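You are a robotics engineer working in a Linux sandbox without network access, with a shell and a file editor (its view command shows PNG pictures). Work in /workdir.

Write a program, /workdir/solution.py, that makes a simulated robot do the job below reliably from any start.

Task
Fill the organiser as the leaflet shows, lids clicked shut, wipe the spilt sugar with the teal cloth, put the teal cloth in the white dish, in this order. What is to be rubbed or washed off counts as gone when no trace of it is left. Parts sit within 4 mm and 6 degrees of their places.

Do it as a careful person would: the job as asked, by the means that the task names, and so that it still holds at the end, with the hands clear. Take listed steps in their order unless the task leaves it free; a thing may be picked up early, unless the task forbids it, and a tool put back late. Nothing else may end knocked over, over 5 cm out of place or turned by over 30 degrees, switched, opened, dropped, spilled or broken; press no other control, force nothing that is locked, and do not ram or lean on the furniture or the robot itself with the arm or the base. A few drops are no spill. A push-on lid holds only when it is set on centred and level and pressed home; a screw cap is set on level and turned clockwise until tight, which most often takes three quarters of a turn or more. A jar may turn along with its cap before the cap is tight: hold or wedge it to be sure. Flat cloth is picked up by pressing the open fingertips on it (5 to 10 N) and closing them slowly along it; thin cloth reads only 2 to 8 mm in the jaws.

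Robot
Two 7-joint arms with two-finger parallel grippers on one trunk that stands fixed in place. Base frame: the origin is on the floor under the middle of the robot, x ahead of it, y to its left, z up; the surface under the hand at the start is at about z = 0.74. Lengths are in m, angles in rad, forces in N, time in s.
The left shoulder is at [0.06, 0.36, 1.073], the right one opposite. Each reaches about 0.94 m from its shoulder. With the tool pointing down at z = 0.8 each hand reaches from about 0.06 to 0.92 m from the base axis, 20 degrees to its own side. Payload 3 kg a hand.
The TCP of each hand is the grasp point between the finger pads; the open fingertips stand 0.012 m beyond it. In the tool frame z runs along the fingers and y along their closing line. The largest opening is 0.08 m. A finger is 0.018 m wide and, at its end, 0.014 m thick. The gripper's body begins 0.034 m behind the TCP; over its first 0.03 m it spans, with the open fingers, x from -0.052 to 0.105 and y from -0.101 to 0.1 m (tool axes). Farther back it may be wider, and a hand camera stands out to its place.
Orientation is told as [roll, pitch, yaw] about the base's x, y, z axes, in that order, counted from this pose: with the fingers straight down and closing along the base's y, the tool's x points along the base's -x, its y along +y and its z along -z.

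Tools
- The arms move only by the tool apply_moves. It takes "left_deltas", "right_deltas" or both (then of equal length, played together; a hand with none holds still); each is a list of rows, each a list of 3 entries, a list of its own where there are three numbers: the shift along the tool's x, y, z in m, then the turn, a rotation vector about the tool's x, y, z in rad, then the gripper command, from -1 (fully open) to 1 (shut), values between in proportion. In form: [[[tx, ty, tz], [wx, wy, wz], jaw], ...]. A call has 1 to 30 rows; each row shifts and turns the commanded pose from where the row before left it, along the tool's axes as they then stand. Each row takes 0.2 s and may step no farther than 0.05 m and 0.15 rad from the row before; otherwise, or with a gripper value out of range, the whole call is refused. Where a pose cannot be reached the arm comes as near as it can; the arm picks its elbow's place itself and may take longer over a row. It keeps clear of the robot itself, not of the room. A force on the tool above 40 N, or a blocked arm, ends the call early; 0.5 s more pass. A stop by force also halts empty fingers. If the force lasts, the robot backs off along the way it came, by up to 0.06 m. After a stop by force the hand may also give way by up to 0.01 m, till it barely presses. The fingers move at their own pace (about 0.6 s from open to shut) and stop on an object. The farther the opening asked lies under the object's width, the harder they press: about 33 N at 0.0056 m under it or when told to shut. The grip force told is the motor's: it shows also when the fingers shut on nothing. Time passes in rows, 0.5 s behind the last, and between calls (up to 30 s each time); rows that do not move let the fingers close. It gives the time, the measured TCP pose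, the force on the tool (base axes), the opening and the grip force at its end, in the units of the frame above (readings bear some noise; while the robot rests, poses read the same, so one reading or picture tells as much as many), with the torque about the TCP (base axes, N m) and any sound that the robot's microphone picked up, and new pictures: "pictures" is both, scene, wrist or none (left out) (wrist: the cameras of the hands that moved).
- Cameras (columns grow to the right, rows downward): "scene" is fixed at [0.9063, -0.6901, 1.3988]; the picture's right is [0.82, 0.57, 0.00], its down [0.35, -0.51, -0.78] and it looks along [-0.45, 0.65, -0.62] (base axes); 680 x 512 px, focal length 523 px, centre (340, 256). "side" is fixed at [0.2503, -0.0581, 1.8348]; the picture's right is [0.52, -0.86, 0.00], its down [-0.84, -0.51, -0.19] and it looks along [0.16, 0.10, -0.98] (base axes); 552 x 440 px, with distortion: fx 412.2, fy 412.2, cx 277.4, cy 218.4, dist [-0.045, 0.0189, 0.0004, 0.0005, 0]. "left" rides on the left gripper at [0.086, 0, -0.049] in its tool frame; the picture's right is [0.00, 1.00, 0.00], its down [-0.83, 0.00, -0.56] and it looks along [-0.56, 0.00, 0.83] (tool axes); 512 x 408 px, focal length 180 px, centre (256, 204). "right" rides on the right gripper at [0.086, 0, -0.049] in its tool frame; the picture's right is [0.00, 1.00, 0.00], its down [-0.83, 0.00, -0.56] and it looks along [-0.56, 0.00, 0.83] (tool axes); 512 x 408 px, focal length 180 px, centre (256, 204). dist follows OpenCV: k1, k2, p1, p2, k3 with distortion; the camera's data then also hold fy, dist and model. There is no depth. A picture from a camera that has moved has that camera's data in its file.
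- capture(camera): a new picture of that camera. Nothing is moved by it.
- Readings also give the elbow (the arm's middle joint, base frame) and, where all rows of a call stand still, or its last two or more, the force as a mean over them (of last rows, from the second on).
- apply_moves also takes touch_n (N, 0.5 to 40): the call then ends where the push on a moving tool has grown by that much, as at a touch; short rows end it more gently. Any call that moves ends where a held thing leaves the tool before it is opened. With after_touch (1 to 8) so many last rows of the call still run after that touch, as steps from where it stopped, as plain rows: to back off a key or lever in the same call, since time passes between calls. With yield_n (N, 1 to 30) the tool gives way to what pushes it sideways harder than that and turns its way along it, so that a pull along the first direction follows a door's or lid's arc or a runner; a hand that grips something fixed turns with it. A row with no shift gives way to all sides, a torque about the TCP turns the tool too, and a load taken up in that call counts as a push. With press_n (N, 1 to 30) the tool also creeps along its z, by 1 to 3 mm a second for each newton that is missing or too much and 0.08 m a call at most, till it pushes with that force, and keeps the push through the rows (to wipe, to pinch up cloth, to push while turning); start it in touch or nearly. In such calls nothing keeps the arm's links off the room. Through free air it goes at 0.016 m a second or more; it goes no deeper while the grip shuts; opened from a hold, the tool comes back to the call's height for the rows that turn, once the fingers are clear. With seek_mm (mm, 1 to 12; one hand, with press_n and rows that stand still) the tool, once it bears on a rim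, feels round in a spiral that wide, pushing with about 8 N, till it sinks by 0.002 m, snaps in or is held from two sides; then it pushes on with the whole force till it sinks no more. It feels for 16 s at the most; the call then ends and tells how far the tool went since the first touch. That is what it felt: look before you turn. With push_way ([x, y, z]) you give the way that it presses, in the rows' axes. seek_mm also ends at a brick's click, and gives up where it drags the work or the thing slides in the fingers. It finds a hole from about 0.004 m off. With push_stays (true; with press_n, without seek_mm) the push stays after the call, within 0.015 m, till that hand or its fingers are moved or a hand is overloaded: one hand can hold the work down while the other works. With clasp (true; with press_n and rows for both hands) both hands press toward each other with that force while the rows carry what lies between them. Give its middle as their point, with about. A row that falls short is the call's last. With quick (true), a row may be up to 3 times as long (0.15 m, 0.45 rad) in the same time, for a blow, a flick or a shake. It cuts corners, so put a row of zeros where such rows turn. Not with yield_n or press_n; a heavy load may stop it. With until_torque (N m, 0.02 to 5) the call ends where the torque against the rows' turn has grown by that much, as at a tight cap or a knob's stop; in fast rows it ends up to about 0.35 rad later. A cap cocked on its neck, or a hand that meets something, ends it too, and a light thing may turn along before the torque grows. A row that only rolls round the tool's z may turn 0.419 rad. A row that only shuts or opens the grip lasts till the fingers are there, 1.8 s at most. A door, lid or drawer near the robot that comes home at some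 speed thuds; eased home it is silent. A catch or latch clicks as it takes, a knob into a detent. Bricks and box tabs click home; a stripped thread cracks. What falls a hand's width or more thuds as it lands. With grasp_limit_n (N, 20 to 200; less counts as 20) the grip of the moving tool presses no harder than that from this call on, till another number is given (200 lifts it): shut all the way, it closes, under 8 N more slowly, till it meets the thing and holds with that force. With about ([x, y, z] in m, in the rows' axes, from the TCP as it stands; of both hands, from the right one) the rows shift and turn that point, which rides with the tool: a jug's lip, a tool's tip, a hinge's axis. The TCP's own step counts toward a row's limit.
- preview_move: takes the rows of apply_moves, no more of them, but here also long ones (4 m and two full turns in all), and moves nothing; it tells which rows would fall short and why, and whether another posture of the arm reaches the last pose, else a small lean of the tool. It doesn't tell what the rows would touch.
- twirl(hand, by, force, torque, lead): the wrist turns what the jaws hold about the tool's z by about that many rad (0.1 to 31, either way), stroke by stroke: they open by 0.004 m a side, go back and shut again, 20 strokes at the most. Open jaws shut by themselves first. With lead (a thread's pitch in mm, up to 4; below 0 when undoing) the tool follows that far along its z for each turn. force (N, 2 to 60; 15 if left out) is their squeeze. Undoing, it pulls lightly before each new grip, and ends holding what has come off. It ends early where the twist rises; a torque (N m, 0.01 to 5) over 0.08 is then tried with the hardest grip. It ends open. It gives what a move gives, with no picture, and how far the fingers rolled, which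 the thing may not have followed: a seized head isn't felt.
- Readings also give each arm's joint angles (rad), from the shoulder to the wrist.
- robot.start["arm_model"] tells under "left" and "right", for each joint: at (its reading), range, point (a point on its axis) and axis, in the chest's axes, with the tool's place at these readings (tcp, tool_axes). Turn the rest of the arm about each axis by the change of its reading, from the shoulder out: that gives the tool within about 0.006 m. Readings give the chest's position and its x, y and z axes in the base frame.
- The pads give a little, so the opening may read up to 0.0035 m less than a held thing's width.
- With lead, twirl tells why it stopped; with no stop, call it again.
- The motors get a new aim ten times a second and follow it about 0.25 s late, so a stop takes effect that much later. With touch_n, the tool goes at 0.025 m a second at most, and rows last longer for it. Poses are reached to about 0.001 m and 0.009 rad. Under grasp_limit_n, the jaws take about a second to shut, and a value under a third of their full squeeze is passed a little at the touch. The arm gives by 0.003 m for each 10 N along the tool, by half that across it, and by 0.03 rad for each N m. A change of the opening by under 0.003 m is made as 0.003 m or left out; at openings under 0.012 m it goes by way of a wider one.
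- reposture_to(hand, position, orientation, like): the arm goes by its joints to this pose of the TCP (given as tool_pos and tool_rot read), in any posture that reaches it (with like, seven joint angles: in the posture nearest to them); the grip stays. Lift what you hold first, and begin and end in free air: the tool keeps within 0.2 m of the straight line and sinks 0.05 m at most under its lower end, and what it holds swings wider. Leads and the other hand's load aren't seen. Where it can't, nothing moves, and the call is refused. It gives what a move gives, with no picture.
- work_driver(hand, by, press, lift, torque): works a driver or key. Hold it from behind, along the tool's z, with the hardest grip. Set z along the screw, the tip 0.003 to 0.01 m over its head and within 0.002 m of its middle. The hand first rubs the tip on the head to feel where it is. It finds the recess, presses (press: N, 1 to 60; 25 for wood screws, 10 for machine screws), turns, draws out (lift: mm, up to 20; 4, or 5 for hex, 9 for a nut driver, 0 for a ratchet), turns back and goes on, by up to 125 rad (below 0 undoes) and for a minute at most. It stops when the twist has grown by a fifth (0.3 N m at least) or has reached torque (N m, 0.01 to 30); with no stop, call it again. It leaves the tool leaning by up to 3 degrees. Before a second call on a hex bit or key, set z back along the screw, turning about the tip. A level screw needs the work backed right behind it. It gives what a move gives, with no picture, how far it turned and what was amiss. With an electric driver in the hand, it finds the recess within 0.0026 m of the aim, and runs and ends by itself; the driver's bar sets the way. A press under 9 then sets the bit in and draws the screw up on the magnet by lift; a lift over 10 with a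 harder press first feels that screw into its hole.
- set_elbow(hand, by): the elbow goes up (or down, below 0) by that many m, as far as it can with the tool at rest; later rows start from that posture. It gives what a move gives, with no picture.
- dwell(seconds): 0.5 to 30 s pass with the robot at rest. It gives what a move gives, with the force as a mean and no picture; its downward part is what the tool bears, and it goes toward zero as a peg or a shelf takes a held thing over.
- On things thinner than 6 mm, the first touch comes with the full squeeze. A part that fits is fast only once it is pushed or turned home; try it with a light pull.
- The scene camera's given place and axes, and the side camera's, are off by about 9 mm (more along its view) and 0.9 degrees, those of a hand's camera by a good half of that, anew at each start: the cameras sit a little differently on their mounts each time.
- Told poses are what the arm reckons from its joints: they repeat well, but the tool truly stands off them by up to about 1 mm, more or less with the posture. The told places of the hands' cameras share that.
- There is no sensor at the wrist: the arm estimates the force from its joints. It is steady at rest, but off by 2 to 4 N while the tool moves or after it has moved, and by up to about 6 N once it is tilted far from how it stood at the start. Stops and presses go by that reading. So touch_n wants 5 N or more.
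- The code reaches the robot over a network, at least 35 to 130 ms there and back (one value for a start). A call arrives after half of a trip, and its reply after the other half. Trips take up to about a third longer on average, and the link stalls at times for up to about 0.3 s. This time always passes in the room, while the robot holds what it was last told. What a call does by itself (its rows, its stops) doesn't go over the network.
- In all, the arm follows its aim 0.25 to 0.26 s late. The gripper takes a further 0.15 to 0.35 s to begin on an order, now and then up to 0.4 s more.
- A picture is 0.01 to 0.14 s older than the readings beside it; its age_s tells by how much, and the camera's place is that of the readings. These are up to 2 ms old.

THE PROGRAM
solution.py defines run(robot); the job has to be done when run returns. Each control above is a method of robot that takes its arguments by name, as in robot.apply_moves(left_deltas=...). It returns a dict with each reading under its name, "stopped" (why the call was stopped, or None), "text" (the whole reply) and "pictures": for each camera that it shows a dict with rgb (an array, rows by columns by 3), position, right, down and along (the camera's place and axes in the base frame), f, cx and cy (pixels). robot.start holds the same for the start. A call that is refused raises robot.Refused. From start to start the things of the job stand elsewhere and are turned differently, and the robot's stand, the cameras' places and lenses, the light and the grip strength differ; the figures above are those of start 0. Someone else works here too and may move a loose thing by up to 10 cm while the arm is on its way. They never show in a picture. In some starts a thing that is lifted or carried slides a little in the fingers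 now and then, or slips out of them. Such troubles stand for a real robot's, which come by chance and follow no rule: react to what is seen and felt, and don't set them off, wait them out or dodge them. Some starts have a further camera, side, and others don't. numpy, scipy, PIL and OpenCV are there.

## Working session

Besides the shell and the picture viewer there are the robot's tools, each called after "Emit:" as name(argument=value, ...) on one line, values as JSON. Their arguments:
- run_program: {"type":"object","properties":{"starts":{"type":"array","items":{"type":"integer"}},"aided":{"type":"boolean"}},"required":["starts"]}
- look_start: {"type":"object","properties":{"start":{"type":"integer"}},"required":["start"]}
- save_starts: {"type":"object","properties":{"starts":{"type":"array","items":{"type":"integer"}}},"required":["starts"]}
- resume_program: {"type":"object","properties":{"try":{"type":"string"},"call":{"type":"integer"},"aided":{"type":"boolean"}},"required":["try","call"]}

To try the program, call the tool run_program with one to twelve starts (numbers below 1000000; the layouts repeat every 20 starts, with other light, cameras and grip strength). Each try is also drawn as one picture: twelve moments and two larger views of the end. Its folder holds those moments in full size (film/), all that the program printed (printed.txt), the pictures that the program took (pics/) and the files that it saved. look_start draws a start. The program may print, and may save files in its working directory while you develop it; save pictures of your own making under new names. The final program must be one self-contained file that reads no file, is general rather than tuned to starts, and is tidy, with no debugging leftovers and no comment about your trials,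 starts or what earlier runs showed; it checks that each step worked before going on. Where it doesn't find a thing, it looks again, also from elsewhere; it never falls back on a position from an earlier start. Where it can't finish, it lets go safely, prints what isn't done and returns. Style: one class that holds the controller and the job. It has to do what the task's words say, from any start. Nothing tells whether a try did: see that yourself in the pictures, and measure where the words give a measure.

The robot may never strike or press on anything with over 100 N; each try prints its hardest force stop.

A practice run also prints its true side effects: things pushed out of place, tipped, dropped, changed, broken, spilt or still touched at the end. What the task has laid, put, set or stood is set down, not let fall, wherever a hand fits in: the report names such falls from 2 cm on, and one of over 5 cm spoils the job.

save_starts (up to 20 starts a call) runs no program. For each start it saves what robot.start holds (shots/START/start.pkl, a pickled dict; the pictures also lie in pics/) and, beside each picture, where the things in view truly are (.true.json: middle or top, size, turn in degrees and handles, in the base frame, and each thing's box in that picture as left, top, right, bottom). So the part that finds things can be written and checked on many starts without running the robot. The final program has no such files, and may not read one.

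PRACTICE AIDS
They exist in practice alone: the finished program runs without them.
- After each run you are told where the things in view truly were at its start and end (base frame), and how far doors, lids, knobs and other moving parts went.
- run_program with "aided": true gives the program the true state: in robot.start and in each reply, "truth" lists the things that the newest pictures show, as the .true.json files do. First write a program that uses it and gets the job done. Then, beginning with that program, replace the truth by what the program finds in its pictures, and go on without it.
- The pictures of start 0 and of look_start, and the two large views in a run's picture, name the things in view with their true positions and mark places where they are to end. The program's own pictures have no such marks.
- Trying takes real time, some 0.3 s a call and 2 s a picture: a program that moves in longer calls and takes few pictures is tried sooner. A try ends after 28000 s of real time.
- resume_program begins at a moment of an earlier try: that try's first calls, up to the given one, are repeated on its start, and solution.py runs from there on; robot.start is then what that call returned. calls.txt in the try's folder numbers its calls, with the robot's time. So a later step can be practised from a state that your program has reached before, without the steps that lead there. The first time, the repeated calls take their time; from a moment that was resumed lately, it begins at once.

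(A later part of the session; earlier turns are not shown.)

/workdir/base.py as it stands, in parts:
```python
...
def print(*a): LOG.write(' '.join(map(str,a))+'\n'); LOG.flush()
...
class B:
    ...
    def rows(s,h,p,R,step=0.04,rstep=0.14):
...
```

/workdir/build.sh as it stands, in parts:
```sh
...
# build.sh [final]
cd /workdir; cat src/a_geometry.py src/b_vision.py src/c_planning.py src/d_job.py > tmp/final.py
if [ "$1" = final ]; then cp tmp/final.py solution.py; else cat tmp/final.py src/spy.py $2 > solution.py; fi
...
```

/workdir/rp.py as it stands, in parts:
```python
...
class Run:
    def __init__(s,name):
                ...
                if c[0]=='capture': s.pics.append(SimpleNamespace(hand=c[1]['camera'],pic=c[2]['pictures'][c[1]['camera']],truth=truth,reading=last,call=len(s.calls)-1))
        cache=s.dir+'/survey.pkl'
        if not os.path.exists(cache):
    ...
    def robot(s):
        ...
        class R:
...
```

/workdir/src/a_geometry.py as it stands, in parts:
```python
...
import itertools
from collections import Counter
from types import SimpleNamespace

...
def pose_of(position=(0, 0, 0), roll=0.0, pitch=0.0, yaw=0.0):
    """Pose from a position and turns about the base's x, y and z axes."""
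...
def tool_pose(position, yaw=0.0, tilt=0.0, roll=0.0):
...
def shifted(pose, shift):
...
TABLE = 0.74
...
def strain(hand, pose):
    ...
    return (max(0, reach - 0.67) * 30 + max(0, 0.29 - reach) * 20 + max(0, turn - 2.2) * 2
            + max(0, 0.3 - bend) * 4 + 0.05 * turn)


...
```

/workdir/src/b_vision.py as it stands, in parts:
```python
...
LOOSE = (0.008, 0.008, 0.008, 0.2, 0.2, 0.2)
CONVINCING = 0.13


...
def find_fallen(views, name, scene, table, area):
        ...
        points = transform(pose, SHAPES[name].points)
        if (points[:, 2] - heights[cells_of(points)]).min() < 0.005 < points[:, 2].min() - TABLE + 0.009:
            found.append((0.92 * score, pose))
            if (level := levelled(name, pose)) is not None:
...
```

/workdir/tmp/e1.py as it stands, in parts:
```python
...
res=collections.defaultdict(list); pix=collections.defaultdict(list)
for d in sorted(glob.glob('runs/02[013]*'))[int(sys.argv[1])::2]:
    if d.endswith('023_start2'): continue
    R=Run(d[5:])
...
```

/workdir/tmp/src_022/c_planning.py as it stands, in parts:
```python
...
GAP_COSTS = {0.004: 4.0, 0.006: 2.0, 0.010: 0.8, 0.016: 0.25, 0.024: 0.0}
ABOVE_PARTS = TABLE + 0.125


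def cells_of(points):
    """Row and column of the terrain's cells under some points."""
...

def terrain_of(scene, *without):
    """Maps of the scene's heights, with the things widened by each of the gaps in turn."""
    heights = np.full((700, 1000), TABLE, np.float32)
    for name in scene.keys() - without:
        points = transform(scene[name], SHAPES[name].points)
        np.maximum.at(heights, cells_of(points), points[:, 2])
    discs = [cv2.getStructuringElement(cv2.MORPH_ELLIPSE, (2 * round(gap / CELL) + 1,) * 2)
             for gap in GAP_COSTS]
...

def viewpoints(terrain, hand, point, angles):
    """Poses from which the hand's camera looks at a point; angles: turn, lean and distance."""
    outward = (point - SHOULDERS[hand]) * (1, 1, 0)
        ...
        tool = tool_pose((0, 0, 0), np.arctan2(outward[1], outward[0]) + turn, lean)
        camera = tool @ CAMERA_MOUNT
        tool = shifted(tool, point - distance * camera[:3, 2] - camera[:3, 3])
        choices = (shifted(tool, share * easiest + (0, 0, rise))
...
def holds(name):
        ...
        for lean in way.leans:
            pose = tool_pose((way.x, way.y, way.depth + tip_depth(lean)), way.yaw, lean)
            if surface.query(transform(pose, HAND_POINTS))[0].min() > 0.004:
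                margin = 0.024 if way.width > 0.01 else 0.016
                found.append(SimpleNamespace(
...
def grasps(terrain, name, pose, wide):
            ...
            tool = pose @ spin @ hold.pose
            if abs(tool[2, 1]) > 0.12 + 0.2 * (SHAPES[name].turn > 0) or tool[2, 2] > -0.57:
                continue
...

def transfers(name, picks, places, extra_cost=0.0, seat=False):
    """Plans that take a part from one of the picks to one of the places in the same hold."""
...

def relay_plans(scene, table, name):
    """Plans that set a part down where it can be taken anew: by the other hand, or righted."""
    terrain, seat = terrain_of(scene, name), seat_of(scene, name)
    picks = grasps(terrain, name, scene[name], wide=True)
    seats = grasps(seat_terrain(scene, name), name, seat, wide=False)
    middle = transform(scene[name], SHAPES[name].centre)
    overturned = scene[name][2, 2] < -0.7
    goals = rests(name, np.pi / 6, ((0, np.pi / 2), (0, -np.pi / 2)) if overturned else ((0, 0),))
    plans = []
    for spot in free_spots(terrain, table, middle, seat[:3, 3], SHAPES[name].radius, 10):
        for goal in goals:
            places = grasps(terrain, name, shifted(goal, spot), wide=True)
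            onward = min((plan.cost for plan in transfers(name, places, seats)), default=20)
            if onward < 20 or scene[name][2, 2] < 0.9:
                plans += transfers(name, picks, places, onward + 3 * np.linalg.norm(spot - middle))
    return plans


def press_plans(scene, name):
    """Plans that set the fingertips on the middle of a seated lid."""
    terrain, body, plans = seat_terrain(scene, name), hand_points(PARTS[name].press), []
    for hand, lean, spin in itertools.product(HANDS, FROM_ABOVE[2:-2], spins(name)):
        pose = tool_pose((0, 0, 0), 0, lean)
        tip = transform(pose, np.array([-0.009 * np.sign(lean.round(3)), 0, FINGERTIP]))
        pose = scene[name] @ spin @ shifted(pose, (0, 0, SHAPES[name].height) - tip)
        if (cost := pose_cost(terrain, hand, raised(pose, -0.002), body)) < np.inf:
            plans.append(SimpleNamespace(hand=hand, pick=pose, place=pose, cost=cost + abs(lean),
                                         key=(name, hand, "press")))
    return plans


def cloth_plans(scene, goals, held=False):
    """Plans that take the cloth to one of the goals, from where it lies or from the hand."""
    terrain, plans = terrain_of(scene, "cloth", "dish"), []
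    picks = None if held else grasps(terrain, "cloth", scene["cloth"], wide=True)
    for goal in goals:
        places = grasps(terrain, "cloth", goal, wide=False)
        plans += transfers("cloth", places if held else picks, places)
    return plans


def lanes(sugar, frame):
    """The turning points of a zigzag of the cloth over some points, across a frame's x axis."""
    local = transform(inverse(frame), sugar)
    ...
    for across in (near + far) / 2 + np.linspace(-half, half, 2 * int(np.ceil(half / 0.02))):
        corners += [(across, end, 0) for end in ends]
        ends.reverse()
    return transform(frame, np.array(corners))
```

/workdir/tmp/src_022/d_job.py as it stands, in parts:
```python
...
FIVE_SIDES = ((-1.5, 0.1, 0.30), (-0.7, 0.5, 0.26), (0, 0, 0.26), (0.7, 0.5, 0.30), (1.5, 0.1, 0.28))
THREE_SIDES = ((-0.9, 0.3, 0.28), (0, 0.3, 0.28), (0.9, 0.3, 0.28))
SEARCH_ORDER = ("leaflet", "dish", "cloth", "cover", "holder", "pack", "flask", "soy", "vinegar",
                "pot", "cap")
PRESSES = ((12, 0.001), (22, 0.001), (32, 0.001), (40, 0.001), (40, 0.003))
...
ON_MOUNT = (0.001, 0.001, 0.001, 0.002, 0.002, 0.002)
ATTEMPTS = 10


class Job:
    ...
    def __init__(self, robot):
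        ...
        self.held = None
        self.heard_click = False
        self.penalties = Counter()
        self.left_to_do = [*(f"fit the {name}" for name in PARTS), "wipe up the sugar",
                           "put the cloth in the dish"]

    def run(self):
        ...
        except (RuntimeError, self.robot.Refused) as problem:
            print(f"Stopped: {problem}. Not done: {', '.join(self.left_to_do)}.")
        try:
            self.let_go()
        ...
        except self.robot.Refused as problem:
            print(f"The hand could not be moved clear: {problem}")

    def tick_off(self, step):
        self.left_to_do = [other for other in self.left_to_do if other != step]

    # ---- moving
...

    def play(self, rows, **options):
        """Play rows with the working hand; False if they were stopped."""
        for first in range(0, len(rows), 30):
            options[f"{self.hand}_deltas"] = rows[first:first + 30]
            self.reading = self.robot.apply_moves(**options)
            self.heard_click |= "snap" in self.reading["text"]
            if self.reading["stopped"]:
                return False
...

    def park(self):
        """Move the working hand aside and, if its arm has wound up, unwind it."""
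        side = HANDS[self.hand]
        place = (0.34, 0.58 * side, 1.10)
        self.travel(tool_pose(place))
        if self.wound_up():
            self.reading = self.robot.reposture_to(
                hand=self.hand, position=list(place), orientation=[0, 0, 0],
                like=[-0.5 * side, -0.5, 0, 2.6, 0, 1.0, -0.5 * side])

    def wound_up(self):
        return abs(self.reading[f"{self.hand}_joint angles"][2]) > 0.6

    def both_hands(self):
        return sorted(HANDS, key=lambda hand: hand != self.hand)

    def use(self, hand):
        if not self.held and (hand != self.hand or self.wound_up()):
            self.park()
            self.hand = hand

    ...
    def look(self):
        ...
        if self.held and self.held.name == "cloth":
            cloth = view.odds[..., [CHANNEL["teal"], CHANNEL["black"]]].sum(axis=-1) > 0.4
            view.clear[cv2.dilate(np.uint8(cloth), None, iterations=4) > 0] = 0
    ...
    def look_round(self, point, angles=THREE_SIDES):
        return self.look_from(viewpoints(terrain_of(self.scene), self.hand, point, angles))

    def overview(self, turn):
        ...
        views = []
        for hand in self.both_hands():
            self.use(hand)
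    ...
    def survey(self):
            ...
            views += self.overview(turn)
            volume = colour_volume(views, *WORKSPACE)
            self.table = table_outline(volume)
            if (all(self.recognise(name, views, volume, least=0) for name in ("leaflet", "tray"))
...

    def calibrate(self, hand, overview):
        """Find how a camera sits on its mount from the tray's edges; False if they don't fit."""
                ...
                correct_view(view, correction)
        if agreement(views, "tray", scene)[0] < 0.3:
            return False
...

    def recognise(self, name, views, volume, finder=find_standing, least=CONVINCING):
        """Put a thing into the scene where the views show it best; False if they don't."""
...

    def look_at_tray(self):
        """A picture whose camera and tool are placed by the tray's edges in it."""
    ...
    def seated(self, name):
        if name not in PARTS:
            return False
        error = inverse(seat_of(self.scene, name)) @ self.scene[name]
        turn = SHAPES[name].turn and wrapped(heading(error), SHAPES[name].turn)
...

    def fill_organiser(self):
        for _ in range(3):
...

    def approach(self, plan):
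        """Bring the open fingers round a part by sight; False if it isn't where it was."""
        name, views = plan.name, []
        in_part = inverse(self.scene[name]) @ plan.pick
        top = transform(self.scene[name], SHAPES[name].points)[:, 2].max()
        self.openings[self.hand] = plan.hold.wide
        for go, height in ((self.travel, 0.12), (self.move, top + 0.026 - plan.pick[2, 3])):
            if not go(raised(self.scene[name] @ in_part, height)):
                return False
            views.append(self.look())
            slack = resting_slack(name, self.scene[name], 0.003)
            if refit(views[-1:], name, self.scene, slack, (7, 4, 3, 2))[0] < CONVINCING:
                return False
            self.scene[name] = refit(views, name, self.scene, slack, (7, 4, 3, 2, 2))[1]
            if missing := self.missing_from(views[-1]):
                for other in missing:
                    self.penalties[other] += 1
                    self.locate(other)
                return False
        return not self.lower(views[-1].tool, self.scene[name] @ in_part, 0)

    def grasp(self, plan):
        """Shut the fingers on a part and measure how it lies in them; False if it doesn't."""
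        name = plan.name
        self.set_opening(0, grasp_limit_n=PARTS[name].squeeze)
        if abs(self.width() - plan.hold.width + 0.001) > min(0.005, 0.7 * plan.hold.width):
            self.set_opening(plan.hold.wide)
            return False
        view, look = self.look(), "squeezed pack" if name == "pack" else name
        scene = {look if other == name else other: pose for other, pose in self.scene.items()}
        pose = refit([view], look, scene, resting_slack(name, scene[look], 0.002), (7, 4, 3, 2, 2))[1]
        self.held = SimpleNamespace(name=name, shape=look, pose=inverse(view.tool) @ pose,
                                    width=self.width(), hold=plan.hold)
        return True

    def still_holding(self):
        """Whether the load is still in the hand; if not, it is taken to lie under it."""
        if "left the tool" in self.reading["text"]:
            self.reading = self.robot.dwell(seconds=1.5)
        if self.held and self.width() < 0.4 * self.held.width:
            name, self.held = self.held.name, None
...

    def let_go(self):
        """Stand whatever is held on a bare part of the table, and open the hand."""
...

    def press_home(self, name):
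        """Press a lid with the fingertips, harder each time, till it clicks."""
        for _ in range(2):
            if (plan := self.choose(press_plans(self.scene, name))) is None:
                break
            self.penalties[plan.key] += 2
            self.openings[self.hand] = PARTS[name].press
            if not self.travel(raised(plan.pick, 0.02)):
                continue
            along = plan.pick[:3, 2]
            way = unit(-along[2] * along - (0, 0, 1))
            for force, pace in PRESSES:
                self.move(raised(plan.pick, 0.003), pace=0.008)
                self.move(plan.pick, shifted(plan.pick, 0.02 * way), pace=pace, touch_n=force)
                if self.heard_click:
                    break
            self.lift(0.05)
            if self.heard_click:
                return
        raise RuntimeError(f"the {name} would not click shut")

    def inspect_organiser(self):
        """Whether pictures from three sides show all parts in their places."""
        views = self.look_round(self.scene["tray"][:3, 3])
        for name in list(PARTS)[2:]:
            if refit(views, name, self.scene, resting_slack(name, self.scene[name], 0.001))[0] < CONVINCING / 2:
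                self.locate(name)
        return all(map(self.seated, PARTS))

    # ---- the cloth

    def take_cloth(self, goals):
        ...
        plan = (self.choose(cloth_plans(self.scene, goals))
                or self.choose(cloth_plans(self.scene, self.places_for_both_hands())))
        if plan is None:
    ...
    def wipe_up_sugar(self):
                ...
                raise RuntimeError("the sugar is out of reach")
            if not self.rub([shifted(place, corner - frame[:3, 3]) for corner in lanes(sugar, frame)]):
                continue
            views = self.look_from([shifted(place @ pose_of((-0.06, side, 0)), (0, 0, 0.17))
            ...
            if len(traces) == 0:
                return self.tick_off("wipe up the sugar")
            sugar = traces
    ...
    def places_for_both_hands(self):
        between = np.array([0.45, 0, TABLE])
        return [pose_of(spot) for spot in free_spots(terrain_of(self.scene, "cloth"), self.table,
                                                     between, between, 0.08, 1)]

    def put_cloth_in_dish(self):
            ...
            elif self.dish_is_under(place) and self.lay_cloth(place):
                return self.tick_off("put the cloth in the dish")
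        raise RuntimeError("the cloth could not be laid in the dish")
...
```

```bash
cd /workdir && python - <<'E'
def rep(a,b):
    global s
    assert s.count(a)==1,(s.count(a),a)
    s=s.replace(a,b)
p='src/a_geometry.py'; s=open(p).read()
rep("max(0, 0.3 - bend) * 4","max(0, 0.35 - bend) * 4")
open(p,'w').write(s)
p='src/b_vision.py'; s=open(p).read()
rep('''        if (points[:, 2] - heights[cells_of(points)]).min() < 0.005 < points[:, 2].min() - TABLE + 0.009:
''','''        supported = (points[:, 2] - heights[cells_of(points)]).min() < 0.005
        if supported and points[:, 2].min() > TABLE - 0.004:
''')
rep("CONVINCING = 0.13\n","FAINT, CONVINCING, SURE = 0.1, 0.2, 0.3\n")
open(p,'w').write(s)

p='src/c_planning.py'; s=open(p).read()
rep('''def terrain_of(scene, *without):
    """Maps of the scene's heights, with the things widened by each of the gaps in turn."""
    heights = np.full((700, 1000), TABLE, np.float32)
    for name in scene.keys() - without:
        points = transform(scene[name], SHAPES[name].points)
        np.maximum.at(heights, cells_of(points), points[:, 2])
    discs =''','''def heights_of(scene, *without):
    """A map of the heights of the scene's things."""
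    heights = np.full((700, 1000), TABLE, np.float32)
    for name in scene.keys() - without:
        points = transform(scene[name], SHAPES[name].points)
        np.maximum.at(heights, cells_of(points), points[:, 2])
    return cv2.morphologyEx(heights, cv2.MORPH_CLOSE, np.ones((5, 5)))


def terrain_of(scene, *without):
    """Maps of the scene's heights, with the things widened by each of the gaps in turn."""
    heights = heights_of(scene, *without)
    discs =''')
rep('''def viewpoints(terrain, hand, point, angles):
    """Poses from which the hand's camera looks at a point; angles: turn, lean and distance."""''',
'''def viewpoints(terrain, hand, point, angles, aside=0.0):
    """Poses from which the hand's camera looks at a point; angles: turn, lean and distance.

    aside: how far from the fingers' side of the picture's middle the point is to show.
    """''')
rep("        camera = tool @ CAMERA_MOUNT\n","        camera = tool @ CAMERA_MOUNT @ pose_of(roll=aside)\n")
rep('''            pose = tool_pose((way.x, way.y, way.depth + tip_depth(lean)), way.yaw, lean)
''','''            pose = tool_pose((way.x, way.y, way.depth + tip_depth(lean)), way.yaw, lean)
            pose = pose_of(roll=-way.roll) @ shifted(pose, -PAD_MIDDLE * pose[:3, 2] * (1, 1, 0))
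''')
rep("0.12 + 0.2 * (SHAPES[name].turn > 0)","(0.5 if SHAPES[name].turn else 0.12)")
a=s.index('def relay_plans'); b=s.index('def press_plans')
s=s[:a]+'''def relay_plans(scene, table, name):
    """Plans that set a part down where it can be taken anew, on its cheapest way to its seat."""
    terrain, seat = terrain_of(scene, name), seat_of(scene, name)
    picks = grasps(terrain, name, scene[name], wide=True)
    if not picks:
        return []
    middle = transform(scene[name], SHAPES[name].centre)
    turns = UPRIGHT if scene[name][2, 2] > 0.9 else (*UPRIGHT, (0, np.pi / 2))
    spots = free_spots(terrain, table, middle, seat[:3, 3], SHAPES[name].radius, 5)
    spots += free_spots(terrain, table, BETWEEN_HANDS, BETWEEN_HANDS, SHAPES[name].radius + 0.02, 4)
    stops = [(grasps(terrain, name, shifted(rest, spot), wide=True), np.linalg.norm(spot - middle))
             for spot in spots for rest in rests(name, np.pi / 6, turns)]

    seats = grasps(seat_terrain(scene, name), name, seat, wide=False)
    remaining = defaultdict(lambda: np.inf, {key: tools[0][0] for key, tools in seats.items()})
    for _ in range(3):
        onward = [REGRASP_COST + min((tools[0][0] + holds(name)[key[1]].cost + remaining[key]
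                                      for key, tools in places.items()), default=np.inf)
                  for places, _ in stops]
        for (places, _), cost in zip(stops, onward):
            for key, tools in places.items():
                remaining[key] = min(remaining[key], tools[0][0] + cost)
    return [plan for (places, distance), cost in zip(stops, onward) if cost < np.inf
            for plan in transfers(name, picks, places, cost + 3 * distance)]


def drag_plans(scene, table, name):
    """Plans that draw a part into the open with the shut fingertips on its top."""
    terrain, heights, body = terrain_of(scene, name), heights_of(scene, name), hand_points(0)
    points = transform(scene[name], SHAPES[name].points)
    middle = transform(scene[name], SHAPES[name].centre)
    top = points[np.linalg.norm((points - middle)[:, :2], axis=1) < 0.01, 2].max()
    picks = [tool_pose((*middle[:2], top + tip_depth(lean)), yaw, lean)
             for yaw in np.arange(12) * np.pi / 6 for lean in FROM_ABOVE[3:-3:3]]
    picks = [(cost, hand, pick) for hand in HANDS for pick in picks
             if (cost := pose_cost(terrain, hand, pick, body)) < np.inf]
    plans = []
    for way, shift in enumerate(circle(0.06, 0, count=16)):
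        swept = points + np.linspace(0, 1, 8)[:, None, None] * shift
        blocked = (heights[cells_of(swept)] > swept[..., 2] + 0.003).mean(axis=1)
        crowding = (terrain[cells_of(swept[-1])][:, -1] > TABLE + 0.001).mean()
        if blocked.max() <= blocked[0] and inset(table, middle + shift) > 0.1:
            for cost, hand, pick in picks:
                place = shifted(pick, shift)
                cost += (pose_cost(terrain, hand, place, body) + 10 * crowding
                         + 10 * np.linalg.norm(middle + shift - BETWEEN_HANDS))
                if cost < np.inf:
                    plans.append(SimpleNamespace(name=name, hand=hand, pick=pick, place=place,
                                                 cost=cost, key=(name, "drag", way)))
    return plans


'''+s[b:]
rep("ABOVE_PARTS = TABLE + 0.125\n","ABOVE_PARTS = TABLE + 0.125\nBETWEEN_HANDS = np.array([0.48, 0, TABLE])\nREGRASP_COST = 6.0\n")
rep('''def lanes(sugar, frame):
    """The turning points of a zigzag of the cloth over some points, across a frame's x axis."""''',
'''def lanes(terrain, sugar, frame):
    """The turning points of a zigzag of the cloth over some points, across a frame's x axis.

    A lane ends early where the cloth would run into something.
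    """
    def free(x, y):
        outline = transform(frame, along_loop(rectangle(0.11, 0.06, 0, (x, y)), 0.005)[0])
        return terrain[cells_of(outline)][:, 0].max() < TABLE + 0.001
''')
rep('''        corners += [(across, end, 0) for end in ends]
''','''        for end in ends:
            stops = np.linspace(end, np.clip(end, right + 0.015, left - 0.015), 8)
            corners.append((across, next((y for y in stops if free(across, y)), stops[-1]), 0))
''')
open(p,'w').write(s)
p='src/a_geometry.py'; s=open(p).read()
rep("from collections import Counter\n","from collections import Counter, defaultdict\n")
open(p,'w').write(s)

p='src/d_job.py'; s=open(p).read()
rep('''THREE_SIDES = ((-0.9, 0.3, 0.28), (0, 0.3, 0.28), (0.9, 0.3, 0.28))
''','''THREE_SIDES = ((-0.9, 0.3, 0.28), (0, 0.3, 0.28), (0.9, 0.3, 0.28))
FROM_HIGH = ((-1.4, 0.05, 0.34), (-0.5, 0.55, 0.31), (0.3, 0.05, 0.34), (1.4, 0.05, 0.34))
''')
rep('''        self.heard_click = False
        self.penalties = Counter()
        self.left_to_do = [*(f"fit the {name}" for name in PARTS), "wipe up the sugar",
                           "put the cloth in the dish"]
''','''        self.heard_click = False
        self.searches = Counter()
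        self.penalties = Counter()
        self.done = set()
''')
rep('''            print(f"Stopped: {problem}. Not done: {', '.join(self.left_to_do)}.")
''','''            print(f"Stopped: {problem}.")
''')
rep('''            print(f"The hand could not be moved clear: {problem}")

    def tick_off(self, step):
        self.left_to_do = [other for other in self.left_to_do if other != step]
''','''            print(f"The hand could not be moved clear: {problem}")
        for name, step in STEPS.items():
            if name not in self.done:
                print(f"Not done: {step}.")
''')
rep('''ATTEMPTS = 10
''','''ATTEMPTS = 12
STEPS = {**{name: f"fit the {name}" for name in PARTS}, "sugar": "wipe up the sugar",
         "cloth": "put the cloth in the dish"}
''')
rep('''    def play(self, rows, **options):
        """Play rows with the working hand; False if they were stopped."""
        for first in range(0, len(rows), 30):
            options[f"{self.hand}_deltas"] = rows[first:first + 30]
            self.reading = self.robot.apply_moves(**options)
            self.heard_click |= "snap" in self.reading["text"]
''','''    def note(self, reading):
        self.reading = reading
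        self.heard_click |= "snap" in reading["text"]

    def play(self, rows, **options):
        """Play rows with the working hand; False if they were stopped."""
        for first in range(0, len(rows), 30):
            options[f"{self.hand}_deltas"] = rows[first:first + 30]
            self.note(self.robot.apply_moves(**options))
''')
a=s.index('    def park(self)'); b=s.index('    def use(self')
s=s[:a]+'''    def park(self):
        """Move the working hand aside and, if its arm has wound up, unwind it."""
        side = HANDS[self.hand]
        place = (0.34, 0.58 * side, 1.10)
        if not self.travel(tool_pose(place)):
            self.lift(max(0, place[2] - self.tool()[2, 3]))
        if self.wound_up():
            self.note(self.robot.reposture_to(
                hand=self.hand, position=list(place), orientation=[0, 0, 0],
                like=[0.67 * side, -0.6, 0, 2.6, 0, 1.2, 0.67 * side]))

    def wound_up(self):
        angles = self.reading[f"{self.hand}_joint angles"]
        return abs(angles[2]) > 0.7 or abs(angles[4]) > 1.2 or angles[5] < 0

    def free_hands(self):
        """The hands that may move, the working one first."""
        return [self.hand] + [hand for hand in HANDS if hand != self.hand and not self.held]

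'''+s[b:]
s=s.replace('both_hands():','free_hands():').replace('self.both_hands()','self.free_hands()')
rep('''cloth = view.odds[..., [CHANNEL["teal"], CHANNEL["black"]]].sum(axis=-1) > 0.4''','''cloth = view.odds[..., [CHANNEL["teal"], CHANNEL["black"]]].max(axis=-1) > 150''')
rep('''        return self.look_from(viewpoints(terrain_of(self.scene), self.hand, point, angles))
''','''        aside = 0.55 if self.held else 0
        return self.look_from(viewpoints(terrain_of(self.scene), self.hand, point, angles, aside))
''')
a=s.index('            volume = colour_volume(views, *WORKSPACE)\n            self.table'); b=s.index('    def calibrate')
s=s[:a]+'''            self.table = table_outline(views)
            if (all(self.recognise(name, views, self.table, 0) for name in ("leaflet", "tray"))
                    and all(self.calibrate(hand, views) for hand in self.free_hands())):
                break
        else:
            raise RuntimeError("the organiser's tray was not found")
        self.table = table_outline(views)
        for name in [name for name in SEARCH_ORDER if not self.recognise(name, views, self.table)]:
            self.locate(name)

'''+s[b:]
rep('agreement(views, "tray", scene)[0] < 0.3','agreement(views, "tray", scene) < 0.3')
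a=s.index('    def recognise'); b=s.index('    def look_at_tray')
s=s[:a]+'''    def recognise(self, name, views, area, least=CONVINCING):
        """Put a thing into the scene where the views show it best; False if they don't."""
        others = {other: pose for other, pose in self.scene.items() if other != name}
        if name == "cloth":
            found = [(1, find_cloth(views, area.mean(axis=0), np.ptp(area, axis=0).max()))]
        else:
            views = [unexplained(view, others) for view in views]
            finder = find_fallen if name in PARTS and self.searches[name] else find_standing
            found = finder(views, name, others, self.table, area)
        score, pose = max(found, key=lambda entry: entry[0], default=(0, None))
        if score <= least or pose is None:
            return False
        self.scene[name] = pose
        if self.searches[name]:
            self.scene[name] = right_way_up(views, name, self.scene)
        return True

    def locate(self, name):
        """Look for a thing round its last place and, failing that, all over the table."""
        self.searches[name] += 1
        if name in self.scene and self.look_closely(name, SURE):
            return
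        for turn in OVERVIEW_TURNS:
            self.recognise(name, self.overview(turn), self.table, FAINT)
            if name in self.scene and self.look_closely(name, CONVINCING):
                return
        raise RuntimeError(f"the {name} was not found")

    def look_closely(self, name, least):
        """Look for a thing, and at its neighbours, from high round its last place."""
        views, model = [], SHAPES[name]
        for _ in range(2):
            point = np.append(transform(self.scene[name], model.centre)[:2], TABLE + 0.03)
            self.use(min(HANDS, key=lambda hand: np.linalg.norm(point - SHOULDERS[hand])
                         + 0.2 * (hand != self.hand)))
            views += self.look_round(point, FROM_HIGH)
            area = point[:2] + np.array([[-1], [1]]) * (model.radius + 0.16)
            if not views or not self.recognise(name, views, area, least):
                return False
            if np.linalg.norm((transform(self.scene[name], model.centre) - point)[:2]) < 0.07:
                break
        self.find_missing(views, name)
        return True

    def find_missing(self, views, found):
        """Look for the parts that should show plainly in the views and don't; True if any."""
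        missing = []
        for name in self.scene.keys() & PARTS.keys() - {found}:
            pose = self.scene[name]
            points = transform(pose, SHAPES[name].points[::20])
            others = {other: place for other, place in self.scene.items() if other != name}
            plain = [view for view in views if in_sight(view, points, others).mean() > 0.7
                     and np.linalg.norm(pose[:3, 3] - view.pose[:3, 3]) < 0.45]
            if (plain and self.searches[name] < 2
                    and refit(plain, name, self.scene, resting_slack(name, pose, 0.002))[0] < FAINT):
                missing.append(name)
        for name in sorted(missing):
            self.locate(name)
        return bool(missing)

'''+s[b:]
a=s.index('    def fill_organiser'); b=s.index('    def transfer')
s=s[:a]+'''    def next_part(self):
        """The first part in the leaflet's order that is still to be fitted, or else None."""
        self.done = {name for name in self.done if self.seated(name)}
        return next((name for name in PARTS if name not in self.done), None)

    def fill_organiser(self):
        attempts = Counter()
        while name := self.next_part() or self.inspect_organiser():
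            attempts[name] += 1
            if attempts[name] > ATTEMPTS:
                raise RuntimeError(f"the {name} would not go into its place")
            if not self.seated(name):
                self.bring_on(name)
            if self.seated(name) and (PARTS[name].press is None or self.press_home(name)):
                self.done.add(name)

    def bring_on(self, name):
        """Take a part to its seat or, if that can't be done, to where it lies better."""
        plan = (self.choose(seat_plans(self.scene, name))
                or self.choose(relay_plans(self.scene, self.table, name)))
        if plan is None:
            self.drag(name)
            self.locate(name)
        elif not self.transfer(plan):
            self.penalties[plan.key] += 1
            self.let_go()
            self.locate(name)

    def drag(self, name):
        """Draw a part that can't be taken where it lies a little way into the open."""
        if plan := self.choose(drag_plans(self.scene, self.table, name)):
            self.penalties[plan.key] += 3
            self.openings[self.hand] = 0
            if self.travel(raised(plan.pick, 0.04)):
                if self.lower(self.tool(), raised(plan.pick, -0.012), 0.024):
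                    self.move(shifted(self.tool(), (plan.place - plan.pick)[:3, 3]), pace=0.005,
                              press_n=5)
                self.lift(0.1)

'''+s[b:]
a=s.index('    def approach'); b=s.index('    def let_go')
s=s[:a]+'''    def approach(self, plan):
        """Bring the open fingers round a part by sight; False if it isn't where it was."""
        name, views = plan.name, []
        in_part = inverse(self.scene[name]) @ plan.pick
        top = transform(self.scene[name], SHAPES[name].points)[:, 2].max()
        low = top + 0.026 - plan.pick[2, 3]
        self.openings[self.hand] = plan.hold.wide
        for go, height in ((self.travel, low + 0.08), (self.move, low)):
            if not go(raised(self.scene[name] @ in_part, height)):
                return False
            views.append(self.look())
            slack = resting_slack(name, self.scene[name], 0.003)
            score = refit(views[-1:], name, self.scene, slack, (7, 4, 3, 2))[0]
            if score < (CONVINCING if self.searches[name] else SURE):
                return False
            self.scene[name] = refit(views, name, self.scene, slack, (7, 4, 3, 2, 2))[1]
            if self.find_missing(views[-1:], name):
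                return False
        return not self.lower(views[-1].tool, self.scene[name] @ in_part, 0)

    def grasp(self, plan):
        """Shut the fingers on a part and measure how it lies in them; False if it doesn't."""
        name = plan.name
        self.set_opening(0, grasp_limit_n=PARTS[name].squeeze)
        if abs(self.width() - plan.hold.width + 0.001) > min(0.005, 0.7 * plan.hold.width):
            self.set_opening(plan.hold.wide)
            return False
        view, look = self.look(), "squeezed pack" if name == "pack" else name
        scene = {look if other == name else other: pose for other, pose in self.scene.items()}
        scene[look] = refit([view], look, scene, resting_slack(name, scene[look], 0.002),
                            (7, 4, 3, 2, 2))[1]
        seen = refit([view], look, scene, IN_HAND, (3, 2, 2), view.tool)[1]
        self.held = SimpleNamespace(name=name, shape=look, pose=inverse(view.tool) @ scene[look],
                                    seen=inverse(view.tool) @ seen, width=self.width(), hold=plan.hold)
        return True

    def still_holding(self):
        """Whether the load is still in the hand; if not, the hand rises clear of it."""
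        if "left the tool" in self.reading["text"]:
            self.note(self.robot.dwell(seconds=1.5))
        if self.held and self.width() < 0.4 * self.held.width:
            name, self.held = self.held.name, None
            self.scene[name] = pose_of((*self.tool()[:2, 3], TABLE))
            self.lift(max(0, TABLE + 0.24 - self.tool()[2, 3]))
        return self.held is not None

    def measure_hold(self, view, gain):
        """Follow a part that has slid in the fingers, or swung, if that fits better by the gain."""
        held = self.held
        scene = {name: pose for name, pose in self.scene.items() if name != held.name}

        def best(swings, slack, axes):
            trials = [raised(view.tool @ pose_of(pitch=swing) @ held.seen, -slide)
                      for slide in (0, 0.005, 0.011) for swing in swings]
            return max((refit([view], held.shape, {**scene, held.shape: pose}, slack,
                              (8, 5, 3, 2, 2), axes) for pose in trials), key=lambda entry: entry[0])

        kept = view.tool @ held.seen
        fits = [(evidence([view], held.shape, {**scene, held.shape: kept}), kept),
                best([0], (0, 0, 0.003, 0, 0, 0), np.eye(4)), best([0, -0.1, 0.1], IN_HAND, view.tool)]
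        (_, pose), _ = max(zip(fits, (1, 1.1, gain)), key=lambda entry: entry[0][0] / entry[1])
        held.pose = inverse(view.tool) @ pose @ inverse(held.seen) @ held.pose
        held.seen = inverse(view.tool) @ pose

    def set_down(self, goal, sink):
        """Lower the held part till it stands at a goal, sunk that deep; False if it doesn't."""
        held = self.held
        for gain in (1.35, 1.1, 1.1):
            there = self.travel(raised(goal @ inverse(held.pose), sink + 0.02))
            if not self.still_holding() or not there:
                return False
            view = self.look_at_tray() if sink else self.look()
            self.measure_hold(view, gain)
            place = goal @ inverse(held.pose)
            if np.linalg.norm((view.tool - place)[:2, 3]) > 0.006:
                continue
            self.lower(view.tool, raised(place, -0.005), sink + 0.009)
            if self.still_holding() and sink and self.tool()[2, 3] - place[2, 3] > 0.004:
                self.play(deltas([np.eye(4)] * 4, 1), press_n=10, seek_mm=4,
                          push_way=(-self.tool()[2, :3]).tolist())
            if not self.still_holding():
                return False
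            if not sink or self.tool()[2, 3] - place[2, 3] < 0.004:
                return True
            self.lift(sink + 0.02)
        return False

    def release(self, goal):
        """Open, make sure that the part has stayed behind, and rise; False if it isn't there."""
        held, start = self.held, self.tool()
        name, self.held = held.name, None
        self.set_opening(held.hold.narrow)
        for twist in (0.12, -0.12, 0.2, None):
            self.move(raised(start, 0.008), pace=0.004)
            view = self.look_at_tray()
            slack = resting_slack(name, goal, 0.001)
            score, self.scene[name] = refit([view], name, {**self.scene, name: goal}, slack)
            higher = max(refit([view], name, {**self.scene, name: raised(goal, height)}, slack)[0]
                         for height in (0.008, 0.012, 0.017, 0.025, 0.033))
            if higher < score + 0.05 or twist is None:
                break
            self.move(start, pace=0.004)
            self.move(start @ pose_of(yaw=twist), start)
        self.lift(0.05)
        return higher < score + 0.05 and score > CONVINCING

'''+s[b:]
a=s.index('    def press_home'); b=s.index('    # ---- the cloth')
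s=s[:a]+'''    def press_home(self, name):
        """Press a seated lid with the fingertips, harder each time; False if it doesn't click."""
        if not self.heard_click and (plan := self.choose(press_plans(self.scene, name))):
            self.penalties[plan.key] += 2
            self.openings[self.hand] = PARTS[name].press
            along = plan.pick[:3, 2]
            way = unit(-along[2] * along - (0, 0, 1))
            for force, pace in PRESSES if self.travel(raised(plan.pick, 0.02)) else ():
                self.move(raised(plan.pick, 0.003), pace=0.008)
                self.move(plan.pick, shifted(plan.pick, 0.02 * way), pace=pace, touch_n=force)
                if self.heard_click:
                    break
            self.lift(0.05)
        if not self.heard_click:
            self.locate(name)
        return self.heard_click

    def inspect_organiser(self):
        """Look at the filled organiser from three sides; gives a part that is amiss, or None."""
        views = self.look_round(self.scene["tray"][:3, 3])
        for name in list(PARTS)[2:]:
            slack = resting_slack(name, self.scene[name], 0.001)
            if refit(views, name, self.scene, slack)[0] < CONVINCING:
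                self.locate(name)
        return self.next_part()

'''+s[b:]
rep('''            if not self.rub([shifted(place, corner - frame[:3, 3]) for corner in lanes(sugar, frame)]):
''','''            corners = lanes(terrain_of(self.scene, "cloth"), sugar, frame)
            if not self.rub([shifted(place, corner - frame[:3, 3]) for corner in corners]):
''')
rep('return self.tick_off("wipe up the sugar")','self.done.add("sugar")\n                return')
rep('return self.tick_off("put the cloth in the dish")','self.done.add("cloth")\n                return')
rep('''        between = np.array([0.45, 0, TABLE])
        return [pose_of(spot) for spot in free_spots(terrain_of(self.scene, "cloth"), self.table,
                                                     between, between, 0.08, 1)]''','''        return [pose_of(spot) for spot in free_spots(terrain_of(self.scene, "cloth"), self.table,
                                                     BETWEEN_HANDS, BETWEEN_HANDS, 0.08, 1)]''')
s=s.replace('places_for_free_hands','places_for_both_hands')
rep('''        if name not in PARTS:
            return False
        error''','''        error''')
open(p,'w').write(s)
E
grep -n "both_hands\|free_hands" src/d_job.py
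cat > tmp/s1.py <<'E'
# offline survey on recorded runs
exec(open('rp.py').read())
import resource
_fs=find_standing; OUT={}
def find_standing(views,name,*a):
    r=sorted(_fs(views,name,*a),key=lambda e:-e[0]); c=lambda P:transform(P,SHAPES[name].centre)
    if r: OUT[name]=(r[0][0],max([e[0] for e in r if np.linalg.norm(c(e[1])-c(r[0][1]))>0.015],default=0))
    return r
for d in sorted(glob.glob('runs/02[013]*'))[int(sys.argv[1])::2]:
    if d.endswith('023_start2'): continue
    os.path.exists(d+'/survey.pkl') and os.remove(d+'/survey.pkl')
    t=time.process_time(); R=Run(d[5:]); tr=R.scene(18)
    err={n:np.linalg.norm((R.scene0[n]-tr[n])[:2,3])*1000 for n in tr}
    print(d[5:].replace('start',''),' '.join('%s %.0f/%.0f%s'%(n[:3],100*a,100*b,'(%.0f!)'%err[n] if err[n]>1.8 else '') for n,(a,b) in OUT.items()),np.round(np.r_[R.table.min(0),R.table.max(0)],2),'%.0fs'%(time.process_time()-t),flush=True)
print(resource.getrusage(0).ru_maxrss/1000)
E
export OMP_NUM_THREADS=1; python tmp/s1.py 0 > tmp/o0 2>&1 & python tmp/s1.py 1 > tmp/o1 2>&1; wait; cat tmp/o0 tmp/o1
```

```text
131:    def free_hands(self):
192:        for hand in self.free_hands():
209:                    and all(self.calibrate(hand, views) for hand in self.free_hands())):
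518:                or self.choose(cloth_plans(self.scene, self.places_for_both_hands())))
584:    def places_for_both_hands(self):
594:                if (place := self.cloth_place(self.places_for_both_hands())) is None:
020_0 lea 60/13 tra 39/16 dis 61/19 cov 57/25 hol 52/22 pac 39/15 fla 48/2 soy 54/4 vin 51/7 pot 43/14 cap 54/21 [ 0.28 -0.56  0.97  0.61] 11s
021_10 lea 56/16 tra 29/16 dis 61/16 cov 59/28 hol 51/24 pac 43/20 fla 46/3 soy 44/3 vin 59/6 pot 43/6 cap 58/17 [ 0.23 -0.56  0.92  0.61] 11s
021_24 lea 58/14 tra 37/16 dis 53/16 cov 63/28 hol 42/20 pac 42/20 fla 45/8 soy 48/7 vin 48/5 pot 46/11 cap 60/22 [ 0.33 -0.66  1.02  0.51] 10s
021_6 lea 60/18 tra 43/8 dis 49/13 cov 52/28 hol 47/25 pac 49/22 fla 45/10 soy 49/5 vin 48/5 pot 42/11 cap 46/19 [ 0.43 -0.72  1.12  0.46] 10s
023_13 lea 65/18 tra 35/17 dis 50/12 cov 62/28 hol 53/27 pac 54/29 fla 45/6 soy 49/7 vin 50/5 pot 46/13 cap 58/27 [ 0.43 -0.62  1.12  0.57] 11s
023_15 lea 64/5 tra 38/8 dis 58/16 cov 54/27 hol 44/21 pac 48/24 fla 52/6 soy 43/4 vin 52/7 pot 42/11 cap 59/23 [ 0.43 -0.51  1.12  0.67] 11s
023_17 lea 61/5 tra 42/17 dis 64/19 cov 60/29 hol 50/26 pac 48/21 fla 48/6 soy 45/5 vin 50/8 pot 44/10 cap 61/21 [ 0.33 -0.51  1.03  0.67] 11s
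023_7 lea 62/12 tra 30/8 dis 61/18 cov 54/25 hol 44/21(2!) pac 56/28 fla 47/6 soy 45/8 vin 48/8 pot 41/6 cap 55/18 [ 0.38 -0.62  1.07  0.57] 11s
023_9 lea 61/5 tra 40/10 dis 58/19 cov 56/24 hol 48/22 pac 53/28 fla 47/8 soy 44/5 vin 51/15 pot 41/15 cap 59/20 [ 0.37 -0.62  1.07  0.56] 11s
391.384
021_1 lea 63/16 tra 39/16 dis 54/15 cov 52/27 hol 46/23 pac 52/29 fla 46/7 soy 62/10 vin 47/6 pot 42/9 cap 56/19 [ 0.38 -0.66  1.07  0.52] 11s
021_23 lea 57/27 tra 25/14 dis 62/17 cov 59/22 hol 51/19 pac 47/24 fla 46/2 soy 49/10 vin 42/5 pot 39/10 cap 52/19 [ 0.23 -0.66  0.92  0.52] 11s
021_32 lea 61/4 tra 39/17 dis 65/23 cov 57/24 hol 46/21 pac 52/31 fla 44/7 soy 52/9 vin 49/7 pot 41/15 cap 61/18 [ 0.33 -0.56  1.03  0.61] 11s
023_11 lea 62/17 tra 37/9 dis 57/19 cov 55/22 hol 47/22 pac 56/31 fla 46/7 soy 44/4 vin 49/12 pot 39/13 cap 59/19 [ 0.38 -0.66  1.07  0.52] 11s
023_14 lea 58/16 tra 33/14 dis 60/23 cov 50/21 hol 47/20 pac 45/25 fla 45/7 soy 48/8 vin 48/7 pot 40/11 cap 53/22 [ 0.33 -0.66  1.03  0.52] 11s
023_16 lea 60/8 tra 41/17 dis 57/19 cov 56/25 hol 44/20 pac 37/17 fla 43/6 soy 45/3 vin 48/8 pot 41/4 cap 56/20 [ 0.33 -0.62  1.03  0.57] 11s
023_19 lea 59/4 tra 49/18 dis 68/18 cov 62/31 hol 54/27 pac 45/22 fla 46/7 soy 49/11 vin 48/6 pot 45/11 cap 59/24 [ 0.28 -0.62  0.98  0.57] 11s
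023_5 lea 56/9 tra 36/10 dis 56/15 cov 56/21 hol 45/25(2!) pac 42/23 fla 47/7 soy 48/8 vin 48/8 pot 41/8 cap 56/19 [ 0.43 -0.57  1.13  0.61] 11s
023_8 lea 57/4 tra 37/14 dis 65/19 cov 56/18 hol 42/18(2!) pac 53/29 fla 47/4 soy 46/4 vin 49/5 pot 38/6 cap 58/17 [ 0.28 -0.62  0.97  0.57] 11s
396.748
```

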